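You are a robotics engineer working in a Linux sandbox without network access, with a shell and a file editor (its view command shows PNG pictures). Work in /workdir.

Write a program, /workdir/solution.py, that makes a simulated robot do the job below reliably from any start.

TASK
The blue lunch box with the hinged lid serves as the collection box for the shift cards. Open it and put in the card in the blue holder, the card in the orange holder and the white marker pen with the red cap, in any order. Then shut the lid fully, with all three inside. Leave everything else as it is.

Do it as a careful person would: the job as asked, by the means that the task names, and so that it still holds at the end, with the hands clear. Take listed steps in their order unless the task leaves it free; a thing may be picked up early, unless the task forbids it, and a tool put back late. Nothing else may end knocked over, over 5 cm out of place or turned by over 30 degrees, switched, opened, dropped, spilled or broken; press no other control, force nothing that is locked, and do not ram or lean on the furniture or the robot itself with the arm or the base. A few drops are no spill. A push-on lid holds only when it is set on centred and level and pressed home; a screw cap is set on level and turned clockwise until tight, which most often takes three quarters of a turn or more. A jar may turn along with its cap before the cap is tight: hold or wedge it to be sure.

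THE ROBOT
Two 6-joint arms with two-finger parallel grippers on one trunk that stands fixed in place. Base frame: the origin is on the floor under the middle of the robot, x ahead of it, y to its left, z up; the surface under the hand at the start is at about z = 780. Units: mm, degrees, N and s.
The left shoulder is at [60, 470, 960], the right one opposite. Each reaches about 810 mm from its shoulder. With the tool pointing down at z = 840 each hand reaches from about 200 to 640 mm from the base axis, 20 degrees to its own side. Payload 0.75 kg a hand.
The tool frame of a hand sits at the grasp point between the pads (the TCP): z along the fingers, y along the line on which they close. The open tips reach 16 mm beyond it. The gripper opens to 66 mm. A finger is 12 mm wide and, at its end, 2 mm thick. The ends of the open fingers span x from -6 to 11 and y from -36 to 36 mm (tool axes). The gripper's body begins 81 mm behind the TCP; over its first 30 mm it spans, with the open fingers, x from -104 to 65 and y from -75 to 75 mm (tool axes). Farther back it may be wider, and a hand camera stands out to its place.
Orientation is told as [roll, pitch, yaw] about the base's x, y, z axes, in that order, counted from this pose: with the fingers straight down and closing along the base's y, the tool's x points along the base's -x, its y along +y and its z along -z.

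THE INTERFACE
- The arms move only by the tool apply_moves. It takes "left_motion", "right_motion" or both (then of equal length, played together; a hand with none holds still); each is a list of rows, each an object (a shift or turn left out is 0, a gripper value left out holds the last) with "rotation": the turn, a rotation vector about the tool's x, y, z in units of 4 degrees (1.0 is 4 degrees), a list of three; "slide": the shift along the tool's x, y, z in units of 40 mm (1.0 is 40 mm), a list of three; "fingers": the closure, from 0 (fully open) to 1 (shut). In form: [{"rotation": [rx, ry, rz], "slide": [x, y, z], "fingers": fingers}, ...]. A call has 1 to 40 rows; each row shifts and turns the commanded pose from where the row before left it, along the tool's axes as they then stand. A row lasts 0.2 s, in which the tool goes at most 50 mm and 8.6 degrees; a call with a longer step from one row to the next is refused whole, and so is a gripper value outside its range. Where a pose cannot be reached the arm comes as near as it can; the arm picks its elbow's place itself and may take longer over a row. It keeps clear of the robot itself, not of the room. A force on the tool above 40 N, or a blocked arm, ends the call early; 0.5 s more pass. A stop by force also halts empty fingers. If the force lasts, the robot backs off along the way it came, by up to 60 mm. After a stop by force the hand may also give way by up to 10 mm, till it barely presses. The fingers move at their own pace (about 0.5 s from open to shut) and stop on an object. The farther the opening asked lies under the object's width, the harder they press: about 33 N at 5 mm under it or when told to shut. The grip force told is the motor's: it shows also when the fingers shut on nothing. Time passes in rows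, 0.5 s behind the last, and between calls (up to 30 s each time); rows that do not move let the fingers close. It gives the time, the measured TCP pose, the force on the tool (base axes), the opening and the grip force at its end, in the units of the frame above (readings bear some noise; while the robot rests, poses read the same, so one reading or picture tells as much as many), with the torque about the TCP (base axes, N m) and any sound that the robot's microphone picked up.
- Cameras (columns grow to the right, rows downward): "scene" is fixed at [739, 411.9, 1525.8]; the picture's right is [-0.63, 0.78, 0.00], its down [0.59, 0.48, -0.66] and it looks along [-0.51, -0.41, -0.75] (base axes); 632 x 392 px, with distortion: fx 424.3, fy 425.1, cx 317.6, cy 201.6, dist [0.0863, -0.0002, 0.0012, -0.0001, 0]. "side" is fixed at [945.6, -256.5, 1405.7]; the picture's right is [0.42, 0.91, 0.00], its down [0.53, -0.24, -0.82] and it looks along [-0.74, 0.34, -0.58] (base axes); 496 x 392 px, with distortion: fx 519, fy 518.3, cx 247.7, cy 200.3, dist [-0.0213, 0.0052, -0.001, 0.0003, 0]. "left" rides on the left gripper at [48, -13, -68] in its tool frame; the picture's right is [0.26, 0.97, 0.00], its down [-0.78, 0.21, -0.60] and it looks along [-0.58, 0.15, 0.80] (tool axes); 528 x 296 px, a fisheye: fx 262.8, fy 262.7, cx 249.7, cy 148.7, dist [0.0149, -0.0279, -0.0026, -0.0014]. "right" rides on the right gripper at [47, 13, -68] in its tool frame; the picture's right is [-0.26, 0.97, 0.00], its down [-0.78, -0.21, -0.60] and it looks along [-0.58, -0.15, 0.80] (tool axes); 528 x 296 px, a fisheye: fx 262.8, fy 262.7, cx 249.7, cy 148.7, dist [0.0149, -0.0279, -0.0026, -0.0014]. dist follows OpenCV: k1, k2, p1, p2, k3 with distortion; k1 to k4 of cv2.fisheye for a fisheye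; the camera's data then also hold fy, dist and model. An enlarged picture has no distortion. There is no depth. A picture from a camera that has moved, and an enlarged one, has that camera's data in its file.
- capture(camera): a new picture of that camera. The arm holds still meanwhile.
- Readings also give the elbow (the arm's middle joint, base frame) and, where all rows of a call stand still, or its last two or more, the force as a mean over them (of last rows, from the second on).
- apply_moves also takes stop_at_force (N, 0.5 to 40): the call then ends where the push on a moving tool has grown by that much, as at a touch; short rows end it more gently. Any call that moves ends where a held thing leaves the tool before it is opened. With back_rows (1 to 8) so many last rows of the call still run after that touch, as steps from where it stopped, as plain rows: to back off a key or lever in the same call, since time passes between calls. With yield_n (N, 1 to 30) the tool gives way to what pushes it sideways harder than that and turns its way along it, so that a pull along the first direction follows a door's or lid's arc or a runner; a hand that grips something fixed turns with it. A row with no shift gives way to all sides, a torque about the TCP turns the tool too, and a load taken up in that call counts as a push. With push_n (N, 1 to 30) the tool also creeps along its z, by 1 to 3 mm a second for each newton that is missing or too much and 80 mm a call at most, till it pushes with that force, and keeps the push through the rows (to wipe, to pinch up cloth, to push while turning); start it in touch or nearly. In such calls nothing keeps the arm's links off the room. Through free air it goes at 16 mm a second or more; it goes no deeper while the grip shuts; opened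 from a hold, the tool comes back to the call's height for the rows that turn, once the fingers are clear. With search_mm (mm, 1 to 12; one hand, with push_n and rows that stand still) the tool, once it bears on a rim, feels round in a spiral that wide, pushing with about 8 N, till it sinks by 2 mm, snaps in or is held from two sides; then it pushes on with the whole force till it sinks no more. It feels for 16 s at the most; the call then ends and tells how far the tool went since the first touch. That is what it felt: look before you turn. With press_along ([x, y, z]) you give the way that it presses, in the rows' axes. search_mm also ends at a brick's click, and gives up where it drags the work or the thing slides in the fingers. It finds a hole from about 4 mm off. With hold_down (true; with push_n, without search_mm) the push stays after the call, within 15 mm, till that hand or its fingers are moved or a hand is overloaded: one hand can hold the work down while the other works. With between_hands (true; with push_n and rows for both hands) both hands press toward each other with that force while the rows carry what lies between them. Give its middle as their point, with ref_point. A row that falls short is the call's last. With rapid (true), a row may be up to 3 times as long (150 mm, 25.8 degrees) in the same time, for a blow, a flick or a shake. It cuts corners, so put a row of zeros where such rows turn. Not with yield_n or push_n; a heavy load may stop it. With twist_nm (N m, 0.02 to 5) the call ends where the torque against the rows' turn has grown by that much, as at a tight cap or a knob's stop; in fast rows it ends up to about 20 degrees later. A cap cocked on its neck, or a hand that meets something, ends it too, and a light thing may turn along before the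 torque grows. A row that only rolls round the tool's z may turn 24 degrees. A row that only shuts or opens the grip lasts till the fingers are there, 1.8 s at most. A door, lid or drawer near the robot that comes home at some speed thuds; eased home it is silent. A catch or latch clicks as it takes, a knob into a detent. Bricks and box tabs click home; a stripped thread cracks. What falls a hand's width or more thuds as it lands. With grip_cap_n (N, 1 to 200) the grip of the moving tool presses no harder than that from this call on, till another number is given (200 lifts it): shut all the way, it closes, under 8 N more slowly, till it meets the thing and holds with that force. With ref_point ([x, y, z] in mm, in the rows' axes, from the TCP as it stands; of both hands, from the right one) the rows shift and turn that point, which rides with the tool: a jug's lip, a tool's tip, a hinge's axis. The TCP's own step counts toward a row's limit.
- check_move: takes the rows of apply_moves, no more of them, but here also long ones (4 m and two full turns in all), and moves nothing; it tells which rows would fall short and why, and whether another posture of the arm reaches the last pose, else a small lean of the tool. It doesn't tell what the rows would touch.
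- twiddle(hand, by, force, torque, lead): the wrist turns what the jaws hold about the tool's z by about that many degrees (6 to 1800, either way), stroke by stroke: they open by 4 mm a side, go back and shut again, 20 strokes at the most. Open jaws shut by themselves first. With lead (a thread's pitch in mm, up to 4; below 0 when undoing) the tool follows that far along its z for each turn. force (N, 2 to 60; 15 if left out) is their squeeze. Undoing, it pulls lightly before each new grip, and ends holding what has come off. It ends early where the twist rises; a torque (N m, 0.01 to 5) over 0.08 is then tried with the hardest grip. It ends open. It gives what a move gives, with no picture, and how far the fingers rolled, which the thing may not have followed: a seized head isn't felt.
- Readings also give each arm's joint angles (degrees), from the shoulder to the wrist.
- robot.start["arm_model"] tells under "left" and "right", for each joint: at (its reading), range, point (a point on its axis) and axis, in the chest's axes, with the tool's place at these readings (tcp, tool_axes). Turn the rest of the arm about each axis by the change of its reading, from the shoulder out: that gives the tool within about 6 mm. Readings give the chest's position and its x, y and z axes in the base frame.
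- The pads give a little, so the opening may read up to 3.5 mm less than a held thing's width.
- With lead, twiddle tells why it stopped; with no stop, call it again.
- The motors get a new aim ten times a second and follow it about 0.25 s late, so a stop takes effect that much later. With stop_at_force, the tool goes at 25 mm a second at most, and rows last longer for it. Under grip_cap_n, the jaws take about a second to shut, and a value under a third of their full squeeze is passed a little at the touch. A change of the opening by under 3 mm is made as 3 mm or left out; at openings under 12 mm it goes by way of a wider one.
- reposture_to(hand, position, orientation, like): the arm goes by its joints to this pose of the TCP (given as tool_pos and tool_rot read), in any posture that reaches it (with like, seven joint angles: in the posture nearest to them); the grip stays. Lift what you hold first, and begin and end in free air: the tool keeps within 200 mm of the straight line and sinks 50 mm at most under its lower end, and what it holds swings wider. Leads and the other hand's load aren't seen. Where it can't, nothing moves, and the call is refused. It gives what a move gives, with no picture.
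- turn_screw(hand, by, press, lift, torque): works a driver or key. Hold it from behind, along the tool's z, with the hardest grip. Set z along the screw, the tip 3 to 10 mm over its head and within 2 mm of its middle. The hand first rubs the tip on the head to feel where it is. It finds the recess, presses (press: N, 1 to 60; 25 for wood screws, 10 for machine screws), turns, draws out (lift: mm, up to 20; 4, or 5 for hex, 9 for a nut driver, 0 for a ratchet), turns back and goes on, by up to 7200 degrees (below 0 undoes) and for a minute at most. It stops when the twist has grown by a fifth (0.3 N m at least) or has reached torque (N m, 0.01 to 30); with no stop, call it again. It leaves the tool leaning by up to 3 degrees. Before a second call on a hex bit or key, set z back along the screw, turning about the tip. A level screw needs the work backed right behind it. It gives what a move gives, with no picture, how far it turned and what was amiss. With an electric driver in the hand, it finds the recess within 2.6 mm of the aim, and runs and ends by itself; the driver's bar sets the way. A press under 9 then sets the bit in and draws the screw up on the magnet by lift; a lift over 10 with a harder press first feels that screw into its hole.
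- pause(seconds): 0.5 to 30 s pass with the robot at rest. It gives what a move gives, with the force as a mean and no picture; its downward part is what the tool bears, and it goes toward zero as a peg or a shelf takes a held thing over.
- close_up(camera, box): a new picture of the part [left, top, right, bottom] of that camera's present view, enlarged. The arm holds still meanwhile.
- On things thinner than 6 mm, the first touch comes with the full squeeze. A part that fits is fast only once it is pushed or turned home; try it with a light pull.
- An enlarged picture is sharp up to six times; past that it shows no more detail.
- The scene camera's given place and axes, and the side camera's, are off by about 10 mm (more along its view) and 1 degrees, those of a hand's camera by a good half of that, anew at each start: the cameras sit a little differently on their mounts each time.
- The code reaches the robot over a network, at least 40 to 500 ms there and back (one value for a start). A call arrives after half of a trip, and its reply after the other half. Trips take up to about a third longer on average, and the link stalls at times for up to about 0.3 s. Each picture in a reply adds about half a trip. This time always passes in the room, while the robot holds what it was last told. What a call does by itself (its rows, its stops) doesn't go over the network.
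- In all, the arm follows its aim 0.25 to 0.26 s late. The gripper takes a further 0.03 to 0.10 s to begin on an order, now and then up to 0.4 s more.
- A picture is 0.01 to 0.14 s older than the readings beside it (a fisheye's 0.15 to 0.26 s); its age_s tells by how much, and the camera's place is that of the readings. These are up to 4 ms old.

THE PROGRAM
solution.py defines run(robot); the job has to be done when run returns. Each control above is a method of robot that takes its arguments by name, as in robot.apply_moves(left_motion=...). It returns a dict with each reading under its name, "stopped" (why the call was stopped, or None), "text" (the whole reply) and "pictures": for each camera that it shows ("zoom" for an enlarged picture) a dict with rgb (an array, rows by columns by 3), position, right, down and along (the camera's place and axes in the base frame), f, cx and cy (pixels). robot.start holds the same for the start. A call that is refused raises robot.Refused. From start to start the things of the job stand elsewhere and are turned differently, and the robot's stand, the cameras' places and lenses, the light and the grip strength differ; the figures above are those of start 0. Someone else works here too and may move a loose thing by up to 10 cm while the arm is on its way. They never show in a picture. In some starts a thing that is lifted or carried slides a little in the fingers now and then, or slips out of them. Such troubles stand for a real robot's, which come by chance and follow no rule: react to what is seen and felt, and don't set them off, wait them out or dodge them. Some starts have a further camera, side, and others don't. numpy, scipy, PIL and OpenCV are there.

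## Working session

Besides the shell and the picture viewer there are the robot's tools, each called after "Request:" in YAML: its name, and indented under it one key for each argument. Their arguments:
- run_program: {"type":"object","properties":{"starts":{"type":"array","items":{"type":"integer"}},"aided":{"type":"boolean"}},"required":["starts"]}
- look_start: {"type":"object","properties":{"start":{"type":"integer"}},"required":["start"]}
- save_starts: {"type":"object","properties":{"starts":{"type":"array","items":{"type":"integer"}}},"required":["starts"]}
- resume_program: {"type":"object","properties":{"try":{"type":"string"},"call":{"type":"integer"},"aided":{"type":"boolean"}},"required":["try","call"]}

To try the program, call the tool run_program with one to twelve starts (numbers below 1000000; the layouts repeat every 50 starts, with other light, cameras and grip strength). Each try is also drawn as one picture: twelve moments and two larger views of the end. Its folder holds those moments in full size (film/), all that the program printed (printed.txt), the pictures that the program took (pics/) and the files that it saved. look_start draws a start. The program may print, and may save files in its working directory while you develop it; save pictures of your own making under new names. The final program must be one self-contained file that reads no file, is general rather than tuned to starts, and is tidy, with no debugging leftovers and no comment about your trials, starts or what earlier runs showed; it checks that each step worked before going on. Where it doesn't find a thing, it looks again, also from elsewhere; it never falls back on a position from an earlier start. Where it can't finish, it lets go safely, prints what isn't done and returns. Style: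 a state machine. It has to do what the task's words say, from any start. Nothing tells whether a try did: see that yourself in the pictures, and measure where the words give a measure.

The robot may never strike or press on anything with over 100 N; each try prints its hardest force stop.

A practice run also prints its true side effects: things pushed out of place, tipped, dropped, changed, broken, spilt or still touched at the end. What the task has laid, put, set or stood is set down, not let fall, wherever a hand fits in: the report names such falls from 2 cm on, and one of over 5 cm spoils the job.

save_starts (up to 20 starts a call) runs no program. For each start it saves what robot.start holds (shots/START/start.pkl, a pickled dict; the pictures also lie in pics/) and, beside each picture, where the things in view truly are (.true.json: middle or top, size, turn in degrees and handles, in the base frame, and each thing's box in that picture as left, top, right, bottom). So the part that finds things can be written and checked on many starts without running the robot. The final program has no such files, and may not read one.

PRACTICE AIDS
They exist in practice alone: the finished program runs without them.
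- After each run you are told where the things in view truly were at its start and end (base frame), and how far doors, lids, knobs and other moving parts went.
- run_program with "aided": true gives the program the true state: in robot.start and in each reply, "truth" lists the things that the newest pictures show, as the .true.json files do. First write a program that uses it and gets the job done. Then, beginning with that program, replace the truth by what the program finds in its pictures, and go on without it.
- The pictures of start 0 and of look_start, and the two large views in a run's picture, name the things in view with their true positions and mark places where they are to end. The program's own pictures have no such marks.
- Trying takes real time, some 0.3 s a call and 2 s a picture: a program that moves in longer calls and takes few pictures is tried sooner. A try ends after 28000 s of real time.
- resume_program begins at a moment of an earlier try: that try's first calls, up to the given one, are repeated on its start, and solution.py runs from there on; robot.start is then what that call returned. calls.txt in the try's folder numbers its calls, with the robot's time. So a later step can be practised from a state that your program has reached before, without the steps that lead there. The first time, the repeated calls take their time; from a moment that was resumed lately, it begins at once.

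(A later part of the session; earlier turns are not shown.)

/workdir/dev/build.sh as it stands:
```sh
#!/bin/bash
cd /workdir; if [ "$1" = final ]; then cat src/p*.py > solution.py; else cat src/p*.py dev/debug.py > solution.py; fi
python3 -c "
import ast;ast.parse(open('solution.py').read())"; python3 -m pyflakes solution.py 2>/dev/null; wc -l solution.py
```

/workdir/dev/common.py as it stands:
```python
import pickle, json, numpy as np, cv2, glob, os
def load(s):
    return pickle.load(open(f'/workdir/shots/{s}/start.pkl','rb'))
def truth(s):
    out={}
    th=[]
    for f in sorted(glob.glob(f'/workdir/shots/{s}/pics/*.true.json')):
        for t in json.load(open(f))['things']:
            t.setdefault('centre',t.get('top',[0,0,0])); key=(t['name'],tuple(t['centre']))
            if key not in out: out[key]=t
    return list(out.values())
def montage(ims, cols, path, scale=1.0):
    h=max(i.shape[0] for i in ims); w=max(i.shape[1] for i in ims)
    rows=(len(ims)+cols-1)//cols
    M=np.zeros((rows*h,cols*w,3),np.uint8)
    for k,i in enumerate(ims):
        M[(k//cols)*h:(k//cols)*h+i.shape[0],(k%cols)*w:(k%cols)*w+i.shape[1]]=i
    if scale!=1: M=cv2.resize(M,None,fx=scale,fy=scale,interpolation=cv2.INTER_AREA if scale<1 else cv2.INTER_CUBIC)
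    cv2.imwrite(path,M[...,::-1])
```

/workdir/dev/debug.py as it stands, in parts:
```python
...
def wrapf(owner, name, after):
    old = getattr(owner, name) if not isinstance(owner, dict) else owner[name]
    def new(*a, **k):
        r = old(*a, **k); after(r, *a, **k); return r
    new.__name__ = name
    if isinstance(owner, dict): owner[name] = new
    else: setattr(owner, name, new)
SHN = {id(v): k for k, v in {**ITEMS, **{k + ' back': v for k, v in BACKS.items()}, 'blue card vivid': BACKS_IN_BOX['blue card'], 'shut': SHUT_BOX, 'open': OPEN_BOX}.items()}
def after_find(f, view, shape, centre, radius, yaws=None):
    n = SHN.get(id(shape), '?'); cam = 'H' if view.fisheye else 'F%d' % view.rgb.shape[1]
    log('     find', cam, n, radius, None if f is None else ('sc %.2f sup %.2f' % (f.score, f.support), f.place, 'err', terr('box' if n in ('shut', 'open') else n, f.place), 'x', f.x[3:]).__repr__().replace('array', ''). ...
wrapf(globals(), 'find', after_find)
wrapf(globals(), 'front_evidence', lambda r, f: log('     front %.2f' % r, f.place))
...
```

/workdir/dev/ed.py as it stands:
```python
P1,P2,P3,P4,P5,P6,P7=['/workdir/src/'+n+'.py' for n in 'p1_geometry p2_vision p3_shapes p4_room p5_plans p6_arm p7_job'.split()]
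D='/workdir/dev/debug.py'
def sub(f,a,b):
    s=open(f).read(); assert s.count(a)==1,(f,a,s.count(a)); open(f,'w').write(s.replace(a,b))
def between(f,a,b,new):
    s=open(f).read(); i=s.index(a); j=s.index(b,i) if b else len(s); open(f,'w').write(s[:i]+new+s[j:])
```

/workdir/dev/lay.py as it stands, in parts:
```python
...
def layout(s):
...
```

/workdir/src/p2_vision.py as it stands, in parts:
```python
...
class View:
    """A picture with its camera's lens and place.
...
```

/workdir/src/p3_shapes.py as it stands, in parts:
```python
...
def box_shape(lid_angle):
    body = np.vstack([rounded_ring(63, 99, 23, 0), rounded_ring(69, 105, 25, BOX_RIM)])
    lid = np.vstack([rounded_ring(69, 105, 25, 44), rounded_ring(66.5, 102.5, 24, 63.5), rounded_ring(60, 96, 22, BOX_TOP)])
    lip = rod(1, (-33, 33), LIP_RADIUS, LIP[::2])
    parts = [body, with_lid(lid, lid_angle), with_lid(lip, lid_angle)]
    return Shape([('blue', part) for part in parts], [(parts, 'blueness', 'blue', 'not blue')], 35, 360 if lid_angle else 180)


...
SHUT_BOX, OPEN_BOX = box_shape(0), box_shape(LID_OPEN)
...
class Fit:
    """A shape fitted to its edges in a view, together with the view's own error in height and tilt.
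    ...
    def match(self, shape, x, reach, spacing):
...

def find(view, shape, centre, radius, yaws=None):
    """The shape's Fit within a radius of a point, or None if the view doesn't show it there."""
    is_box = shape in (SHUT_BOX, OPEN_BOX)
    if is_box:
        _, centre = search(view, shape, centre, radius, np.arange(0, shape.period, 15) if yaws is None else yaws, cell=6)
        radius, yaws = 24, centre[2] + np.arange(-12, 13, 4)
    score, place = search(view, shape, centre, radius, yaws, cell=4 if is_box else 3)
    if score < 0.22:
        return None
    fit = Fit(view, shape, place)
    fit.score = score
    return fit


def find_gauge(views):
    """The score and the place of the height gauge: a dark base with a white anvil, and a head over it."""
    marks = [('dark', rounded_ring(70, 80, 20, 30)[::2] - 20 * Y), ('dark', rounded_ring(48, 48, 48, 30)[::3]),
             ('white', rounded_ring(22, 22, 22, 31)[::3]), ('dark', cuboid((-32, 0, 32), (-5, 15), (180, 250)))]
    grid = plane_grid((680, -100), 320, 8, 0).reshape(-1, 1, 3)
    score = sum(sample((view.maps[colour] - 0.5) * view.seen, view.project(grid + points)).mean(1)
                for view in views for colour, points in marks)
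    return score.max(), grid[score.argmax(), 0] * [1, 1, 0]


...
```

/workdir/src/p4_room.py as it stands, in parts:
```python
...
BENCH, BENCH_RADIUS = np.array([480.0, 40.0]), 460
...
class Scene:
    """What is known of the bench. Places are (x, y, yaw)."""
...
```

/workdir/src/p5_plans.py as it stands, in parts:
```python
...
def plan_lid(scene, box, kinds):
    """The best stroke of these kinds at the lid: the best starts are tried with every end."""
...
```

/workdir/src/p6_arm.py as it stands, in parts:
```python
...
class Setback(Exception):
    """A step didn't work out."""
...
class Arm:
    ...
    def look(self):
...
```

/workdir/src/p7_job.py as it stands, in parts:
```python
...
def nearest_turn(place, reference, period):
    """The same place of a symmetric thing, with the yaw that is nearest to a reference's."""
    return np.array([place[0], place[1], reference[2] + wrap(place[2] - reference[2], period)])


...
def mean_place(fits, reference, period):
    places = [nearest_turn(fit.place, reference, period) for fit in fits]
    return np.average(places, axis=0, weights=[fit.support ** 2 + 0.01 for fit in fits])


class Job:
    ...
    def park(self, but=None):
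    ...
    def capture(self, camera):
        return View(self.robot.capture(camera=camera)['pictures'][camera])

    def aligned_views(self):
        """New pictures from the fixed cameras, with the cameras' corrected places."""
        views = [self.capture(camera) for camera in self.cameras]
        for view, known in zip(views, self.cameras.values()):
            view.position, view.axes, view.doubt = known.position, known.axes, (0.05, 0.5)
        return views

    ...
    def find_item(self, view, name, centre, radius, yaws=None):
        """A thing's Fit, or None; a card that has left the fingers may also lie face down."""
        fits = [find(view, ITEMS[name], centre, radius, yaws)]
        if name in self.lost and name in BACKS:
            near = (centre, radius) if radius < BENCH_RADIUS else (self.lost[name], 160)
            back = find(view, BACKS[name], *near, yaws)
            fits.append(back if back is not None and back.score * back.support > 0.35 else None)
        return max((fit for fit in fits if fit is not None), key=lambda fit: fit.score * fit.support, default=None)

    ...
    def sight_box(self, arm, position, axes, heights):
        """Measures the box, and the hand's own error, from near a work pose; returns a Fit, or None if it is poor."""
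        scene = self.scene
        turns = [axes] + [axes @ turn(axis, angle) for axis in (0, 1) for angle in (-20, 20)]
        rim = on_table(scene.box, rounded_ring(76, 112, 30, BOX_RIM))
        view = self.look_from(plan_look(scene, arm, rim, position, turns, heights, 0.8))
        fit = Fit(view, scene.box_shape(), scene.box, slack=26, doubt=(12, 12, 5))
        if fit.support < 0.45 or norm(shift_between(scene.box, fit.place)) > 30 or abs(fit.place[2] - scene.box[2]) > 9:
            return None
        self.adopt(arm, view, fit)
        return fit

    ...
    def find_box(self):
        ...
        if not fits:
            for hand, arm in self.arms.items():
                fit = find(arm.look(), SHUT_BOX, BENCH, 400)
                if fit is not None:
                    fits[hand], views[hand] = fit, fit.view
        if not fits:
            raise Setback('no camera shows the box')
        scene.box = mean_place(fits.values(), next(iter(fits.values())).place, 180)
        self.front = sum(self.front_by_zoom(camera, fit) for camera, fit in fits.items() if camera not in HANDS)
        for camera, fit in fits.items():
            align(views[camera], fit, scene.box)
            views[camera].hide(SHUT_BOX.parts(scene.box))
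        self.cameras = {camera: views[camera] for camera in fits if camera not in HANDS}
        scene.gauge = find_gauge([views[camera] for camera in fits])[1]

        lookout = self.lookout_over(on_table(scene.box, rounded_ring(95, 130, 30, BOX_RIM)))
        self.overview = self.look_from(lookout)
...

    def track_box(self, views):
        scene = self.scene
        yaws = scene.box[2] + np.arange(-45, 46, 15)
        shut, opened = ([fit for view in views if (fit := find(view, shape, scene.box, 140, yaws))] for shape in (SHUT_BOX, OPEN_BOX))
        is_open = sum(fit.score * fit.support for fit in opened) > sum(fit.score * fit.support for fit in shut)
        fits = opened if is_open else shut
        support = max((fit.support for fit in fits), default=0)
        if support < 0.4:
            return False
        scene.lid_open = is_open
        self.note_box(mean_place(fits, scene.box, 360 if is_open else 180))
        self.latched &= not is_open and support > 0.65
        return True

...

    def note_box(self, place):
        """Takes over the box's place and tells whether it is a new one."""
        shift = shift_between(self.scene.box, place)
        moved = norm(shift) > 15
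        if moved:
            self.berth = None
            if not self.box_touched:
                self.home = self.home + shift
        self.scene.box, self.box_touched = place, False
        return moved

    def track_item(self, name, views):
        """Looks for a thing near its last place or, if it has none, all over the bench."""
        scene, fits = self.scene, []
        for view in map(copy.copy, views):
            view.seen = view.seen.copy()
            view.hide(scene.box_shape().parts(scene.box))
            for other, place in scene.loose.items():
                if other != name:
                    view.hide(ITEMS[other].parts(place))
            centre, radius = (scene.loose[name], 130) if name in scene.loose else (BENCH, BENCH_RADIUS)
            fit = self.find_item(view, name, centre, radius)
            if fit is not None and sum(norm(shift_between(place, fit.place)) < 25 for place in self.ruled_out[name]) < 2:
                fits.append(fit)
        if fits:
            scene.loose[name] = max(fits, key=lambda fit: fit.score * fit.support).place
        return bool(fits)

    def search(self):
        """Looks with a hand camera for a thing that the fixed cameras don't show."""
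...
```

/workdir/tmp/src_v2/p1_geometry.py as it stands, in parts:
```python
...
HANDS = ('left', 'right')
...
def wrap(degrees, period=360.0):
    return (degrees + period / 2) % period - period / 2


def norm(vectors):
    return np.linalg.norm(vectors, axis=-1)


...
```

View /workdir/tmp/m.png

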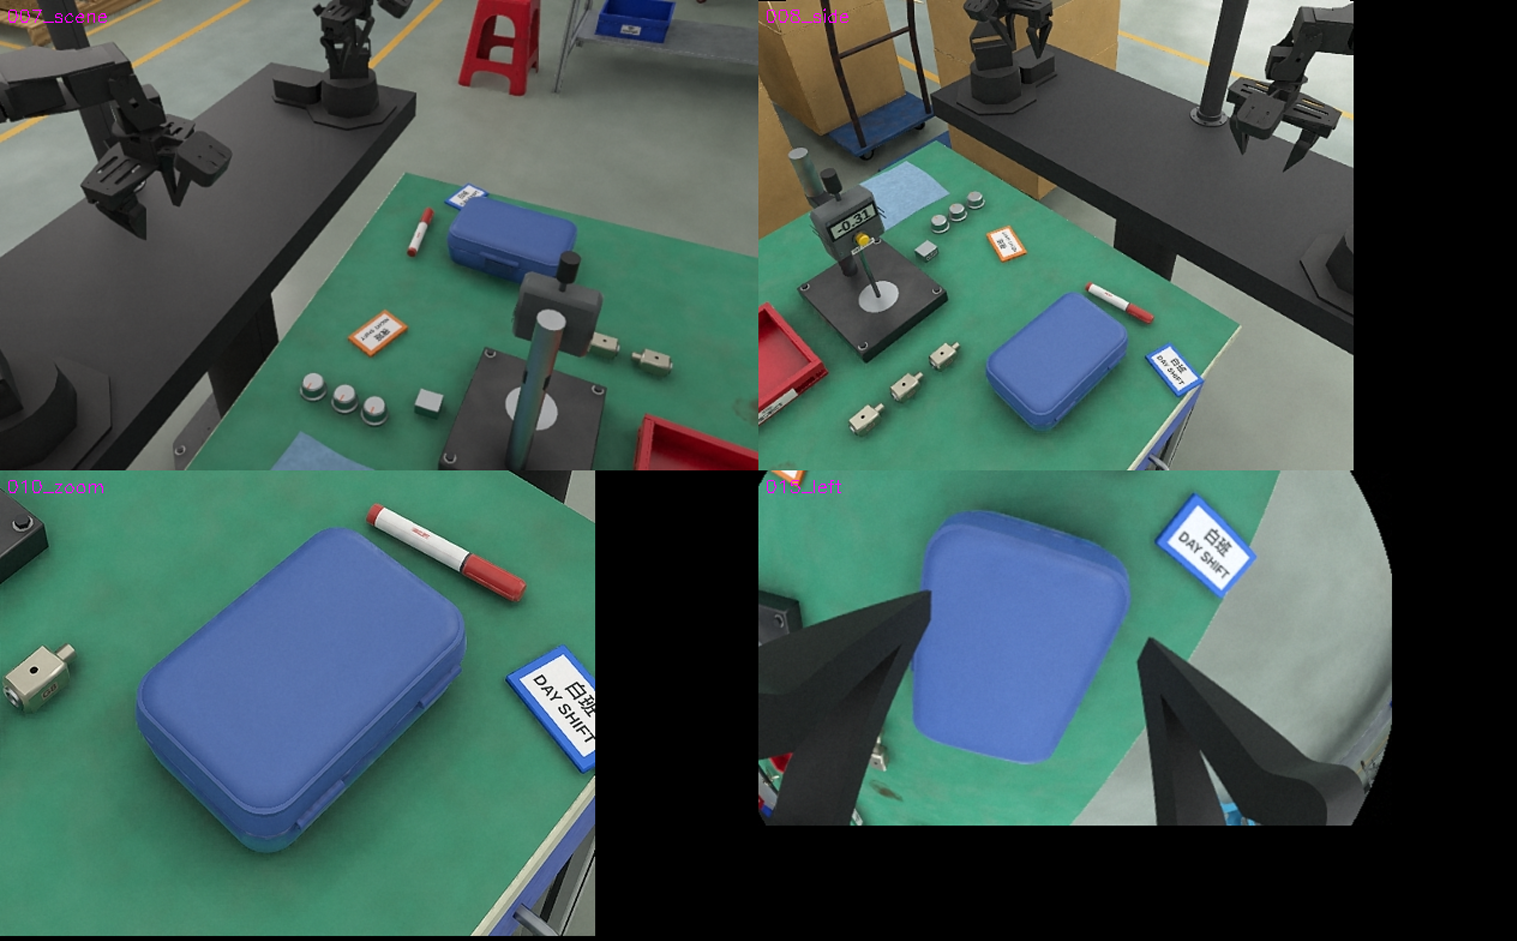

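```bash
cd /workdir; cat > tmp/e.py <<'E'
import sys; sys.path.insert(0,'/workdir/dev')
from ed import *
between(P3,"def find(view,","def find_gauge",'''def find(view, shape, centre, radius, yaws=None, cell=3.0):
    """The shape's Fit within a radius of a point, or None if the view doesn't show it there."""
    score, place = search(view, shape, centre, radius, yaws, cell=cell)
    if score < 0.22:
        return None
    fit = Fit(view, shape, place)
    fit.score = score
    return fit


def best_fit(fits):
    return max((fit for fit in fits if fit is not None), key=lambda fit: fit.score * fit.support, default=None)


def find_lunch_box(view, shape, centre, radius, yaws):
    """The same for the box: its best coarse matches, each with its own yaw, are refined and compared."""
    matches = sorted((search(view, shape, centre, radius, [yaw], cell=6) for yaw in yaws), key=lambda match: -match[0])
    fits = []
    for score, place in matches[:5]:
        if score > 0.8 * matches[0][0] and not any(fit is not None and fit.support > 0.85 for fit in fits):
            fits.append(find(view, shape, place, 24, place[2] + np.arange(-8, 9, 4), cell=4))
    return best_fit(fits)


''')
sub(P7,"return max((fit for fit in fits if fit is not None), key=lambda fit: fit.score * fit.support, default=None)","return best_fit(fits)")
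sub(P7,"max(fits, key=lambda fit: fit.score * fit.support).place","best_fit(fits).place")
E
python3 tmp/e.py; grep -n "find(" src/p7_job.py; cat > dev/t_box.py <<'E'
from lib import *
import time
np.set_printoptions(precision=0,suppress=True,linewidth=200)
for s in (map(int,sys.argv[1:]) if sys.argv[1:] else range(40)):
    L=layout(s); S=load(s); line='%2d'%s; t=time.time()
    for c in('scene','side'):
        if c not in S['pictures']: continue
        f=find_lunch_box(View(S['pictures'][c]),SHUT_BOX,BENCH,400,np.arange(0,180,15))
        if f is None: line+=' | None'; continue
        e=f.place-L['box']; e[2]=wrap(e[2],180)
        line+=' | %.2f %.2f %s%s'%(f.score,f.support,e,' BAD' if abs(e[2])>4 else '')
    print(line,'%.1fs'%(time.time()-t),flush=True)
E
cd dev; python3 t_box.py | sed -E 's/ +/ /g' | paste - - 
```

```text
107:        fits = [find(view, ITEMS[name], centre, radius, yaws)]
110:            back = find(view, BACKS[name], *near, yaws)
179:        fits = {camera: fit for camera, view in views.items() if (fit := find(view, SHUT_BOX, BENCH, 400))}
182:                fit = find(arm.look(), SHUT_BOX, BENCH, 400)
197:        fit = find(self.overview, SHUT_BOX, scene.box, 150, scene.box[2] + np.arange(-15, 16, 15))
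245:        shut, opened = ([fit for view in views if (fit := find(view, shape, scene.box, 140, yaws))] for shape in (SHUT_BOX, OPEN_BOX))
262:        fits = [find(view, scene.box_shape(), scene.box, 140, scene.box[2] + np.arange(-45, 46, 15)) for view in views]
 0 | 0.84 0.88 [ -0. -14. -0.] | 0.86 0.97 [-4. 5. 0.] 0.4s	 1 | 0.85 1.00 [2. 7. 0.] | 0.73 0.83 [ -4. -10. 0.] 0.4s
 2 | 0.57 0.81 [31. 1. 0.] | 0.57 0.77 [ 15. -11. 1.] 0.9s	 3 | 0.75 0.99 [ 4. -1. -0.] | 0.77 0.99 [ 9. -10. 1.] 0.5s
 4 | 0.76 0.98 [-8. -0. 0.] | 0.76 1.00 [11. 8. 0.] 0.4s	 5 | 0.58 1.00 [-0. 7. -1.] | 0.76 0.97 [-11. 7. 1.] 0.5s
 6 | 0.87 1.00 [-4. 5. 1.] | 0.69 1.00 [-9. -3. 1.] 0.5s	 7 | 0.76 1.00 [ -0. -28. 1.] | 0.69 0.91 [-3. -5. 0.] 0.5s
 8 | 0.90 1.00 [-1. -8. 0.] | 0.80 0.73 [ 1. -11. 0.] 0.6s	 9 | 0.53 1.00 [ 6. -2. 0.] | 0.78 0.93 [10. -3. -0.] 0.5s
10 | 0.87 0.99 [22. 19. -0.] | 0.74 0.70 [-4. -4. 0.] 0.5s	11 | 0.81 0.98 [-7. 11. -0.] | 0.80 0.95 [-3. -9. 0.] 0.5s
12 | 0.59 0.77 [-2. 1. 0.] | 0.85 0.99 [6. 8. 0.] 0.7s	13 | 0.76 1.00 [ 24. -33. 1.] | 0.76 0.97 [ 2. -6. 0.] 0.5s
14 | 0.89 1.00 [ 9. -11. 0.] | 0.69 0.81 [-1. 5. 0.] 0.6s	15 | 0.90 1.00 [-10. -11. -1.] | 0.73 1.00 [ -3. -25. -0.] 0.5s
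16 | 0.80 1.00 [-7. 12. 0.] | 0.74 0.85 [ 1. -15. -0.] 0.5s	17 | 0.79 0.79 [ 13. -10. 1.] | 0.73 1.00 [-2. 8. -1.] 0.6s
18 | 0.78 0.97 [-3. 19. -1.] | 0.73 0.96 [-6. 1. 0.] 0.4s	19 | 0.70 1.00 [ 4. -7. 0.] | 0.84 1.00 [ 3. 6. -1.] 0.3s
20 | 0.84 0.97 [19. -4. -0.] | 0.72 1.00 [-2. 3. -0.] 0.4s	21 | 0.85 0.92 [ 1. -9. 1.] | 0.81 1.00 [ -4. -11. -0.] 0.5s
22 | 0.90 0.99 [2. 6. 0.] | 0.76 1.00 [10. -0. 0.] 0.4s	23 | 0.86 1.00 [-5. 5. -0.] | 0.71 0.90 [10. 2. 0.] 0.4s
24 | 0.53 0.98 [-2. -1. 1.] | 0.61 0.90 [ -5. -11. 0.] 0.4s	25 | 0.71 1.00 [14. 1. 0.] | 0.69 0.76 [ 2. -1. -0.] 0.4s
26 | 0.82 0.99 [-5. 1. -0.] | 0.80 0.99 [-4. -0. -0.] 0.3s	27 | 0.78 1.00 [-15. 6. 1.] | 0.87 0.99 [-1. 9. 1.] 0.4s
28 | 0.81 0.99 [ -4. -11. -0.] | 0.85 1.00 [-13. -1. 0.] 0.5s	29 | 0.81 0.97 [ 3. -11. 1.] | 0.69 0.96 [-7. -7. 1.] 0.5s
30 | 0.72 1.00 [1. 8. 0.] | 0.74 0.72 [-2. 2. -0.] 0.5s	31 | 0.86 0.99 [-14. -10. 0.] | 0.78 1.00 [ 4. -5. -0.] 0.6s
32 | 0.79 1.00 [-10. 2. -1.] | 0.70 0.67 [ 6. -14. -0.] 0.4s	33 | 0.87 1.00 [-2. -9. -1.] | 0.77 1.00 [2. 2. 1.] 0.5s
34 | 0.85 1.00 [11. 22. -0.] | 0.69 1.00 [-7. 8. 0.] 0.5s	35 | 0.83 0.99 [26. -9. 1.] | 0.77 0.90 [-4. 4. -0.] 0.5s
36 | 0.65 0.97 [-1. -4. -0.] | 0.47 0.70 [-16. -12. -1.] 0.8s	37 | 0.78 1.00 [11. -3. 0.] | 0.56 0.76 [12. -5. 0.] 0.8s
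38 | 0.82 1.00 [ 0. 8. -0.] | 0.74 0.76 [26. -2. -1.] 0.6s	39 | 0.84 0.85 [ 1. -0. 0.] | 0.82 1.00 [-2. -3. -0.] 0.5s
```

```bash
cd /workdir; cat > tmp/e.py <<'E'
import sys; sys.path.insert(0,'/workdir/dev')
from ed import *
between(P3,"def find_lunch_box(","def find_gauge",'''def find_lunch_box(view, shape, centre, radius, yaws, support=0.0):
    """The same for the box, given a least support: its best coarse matches are refined and compared."""
    matches = sorted((search(view, shape, centre, radius, [yaw], cell=6) for yaw in yaws), key=lambda match: -match[0])
    fits = []
    for score, place in matches[:5]:
        fit = find(view, shape, place, 24, place[2] + np.arange(-8, 9, 4), cell=4) if score > 0.8 * matches[0][0] else None
        if fit is not None and fit.support > support:
            fits.append(fit)
            if fit.support > 0.85:
                break
    return best_fit(fits)


''')
between(P7,"        scene = self.scene\n        self.park()\n        views = {camera","        self.front = sum(",'''        scene, anywhere = self.scene, (BENCH, 400, np.arange(0, 180, 15), 0.55)
        self.park()
        views = {camera: self.capture(camera) for camera in self.robot.start['pictures'] if camera not in HANDS}
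        fits = {camera: fit for camera, view in views.items() if (fit := find_lunch_box(view, SHUT_BOX, *anywhere))}
        if not fits:
            views = {hand: arm.look() for hand, arm in self.arms.items()}
            fits = {hand: fit for hand, view in views.items() if (fit := find_lunch_box(view, SHUT_BOX, *anywhere))}
        if not fits:
            raise Setback('no camera shows the box')
        best = best_fit(fits.values()).place
        fits = {camera: fit for camera, fit in fits.items() if (np.abs(nearest_turn(fit.place, best, 180) - best) < (70, 70, 7)).all()}
        scene.box = mean_place(fits.values(), best, 180)
''')
sub(P7,'''        fit = find(self.overview, SHUT_BOX, scene.box, 150, scene.box[2] + np.arange(-15, 16, 15))
        if fit is None or fit.support < 0.45:
''','''        fit = find_lunch_box(self.overview, SHUT_BOX, scene.box, 60, scene.box[2:], 0.5)
        if fit is None:
''')
between(P7,"    def track_box(","    def note_box(",'''    def box_fits(self, views, shape, support=0.0):
        """The box as these views show it, within reach of its last place."""
        box = self.scene.box
        return [fit for view in views if (fit := find_lunch_box(view, shape, box, 260, box[2] + np.arange(-45, 46, 15), support))]

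    def track_box(self, views):
        """Notes where the box stands and whether its lid is open; tells whether the views show that."""
        scene = self.scene
        shut, opened = self.box_fits(views, SHUT_BOX), self.box_fits(views, OPEN_BOX)
        is_open = sum(fit.score * fit.support for fit in opened) > sum(fit.score * fit.support for fit in shut)
        fits = opened if is_open else shut
        support = max((fit.support for fit in fits), default=0)
        if support < 0.4:
            return False
        scene.lid_open = is_open
        self.note_box(mean_place([fit for fit in fits if fit.support > 0.7 * support], scene.box, 360 if is_open else 180))
        self.latched &= not is_open and support > 0.65
        return True

    def box_has_moved(self):
        """Whether the fixed cameras, past the hand, show the box at another place; if so, that place is noted."""
        scene, views = self.scene, self.aligned_views()
        fits = (Fit(view, scene.box_shape(), scene.box, slack=8, doubt=(8, 8, 3)) for view in views)
        if any(fit.support > 0.5 and norm(fit.x[:2]) < 12 for fit in fits):
            return False
        fit = best_fit(self.box_fits(views, scene.box_shape(), 0.42 if scene.lid_open else 0.6))
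        return fit is not None and self.note_box(nearest_turn(fit.place, scene.box, 360))

''')
sub(D,"def after_find(f, view, shape, centre, radius, yaws=None):\n    n = SHN.get(id(shape), '?');","def after_find(f, view, shape, centre, radius, yaws=None, *a, **k):\n    n = SHN.get(id(shape), '?')\n    if k: return\n   ")
sub(D,"wrapf(globals(), 'find', after_find)","wrapf(globals(), 'find', after_find); wrapf(globals(), 'find_lunch_box', after_find)")
E
python3 tmp/e.py; dev/build.sh; cat > dev/t_b2.py <<'E'
from lib import *
import time
sc=Scene(); sc.gauge=np.array([600,-210,0.])
for y in (20,60,120):
  for x in (310,350,390,430,470):
    line='%d %d'%(x,y)
    for yaw in (-6,-3,0,3,6):
        sc.box=np.array([x,y,yaw*1.]); t=time.time(); o=plan_lid(sc,sc.box,(Opening,Hooking)); line+=' %5.1f%s'%(o.cost,str(o.hand)[0])
    print(line,'%.1fs'%(time.time()-t))
E
cd dev; python3 t_b2.py
```

```text
1976 solution.py
310 20   0.7r   0.6l   0.3l   0.2l   0.2l 0.4s
350 20   1.0r   0.8l   0.7l   0.7l   0.5l 0.4s
390 20   4.1l   2.2l   1.5l   1.2l   0.9l 0.4s
430 20  50.0N  50.0N  50.0N   4.7l   2.9l 0.2s
470 20  50.0N  50.0N  50.0N  50.0N  50.0N 0.1s
310 60   0.3l   0.2l   0.2l   0.2l   0.1l 0.3s
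350 60   0.7l   0.6l   0.6l   0.3l   0.2l 0.3s
390 60   1.4l   1.0l   0.8l   0.7l   0.7l 0.9s
430 60  50.0N   4.6l   2.9l   1.5l   1.4l 0.6s
470 60  50.0N  50.0N  50.0N  50.0N  50.0N 0.1s
310 120   0.1l   0.1l   0.0l   0.0l   0.0l 0.4s
350 120   0.5l   0.3l   0.2l   0.2l   0.1l 0.4s
390 120   0.7l   0.6l   0.6l   0.6l   0.3l 0.4s
430 120   2.2l   1.4l   1.0l   0.8l   0.7l 0.6s
470 120  50.0N  50.0N   5.6l   3.5l   1.8l 0.4s
```

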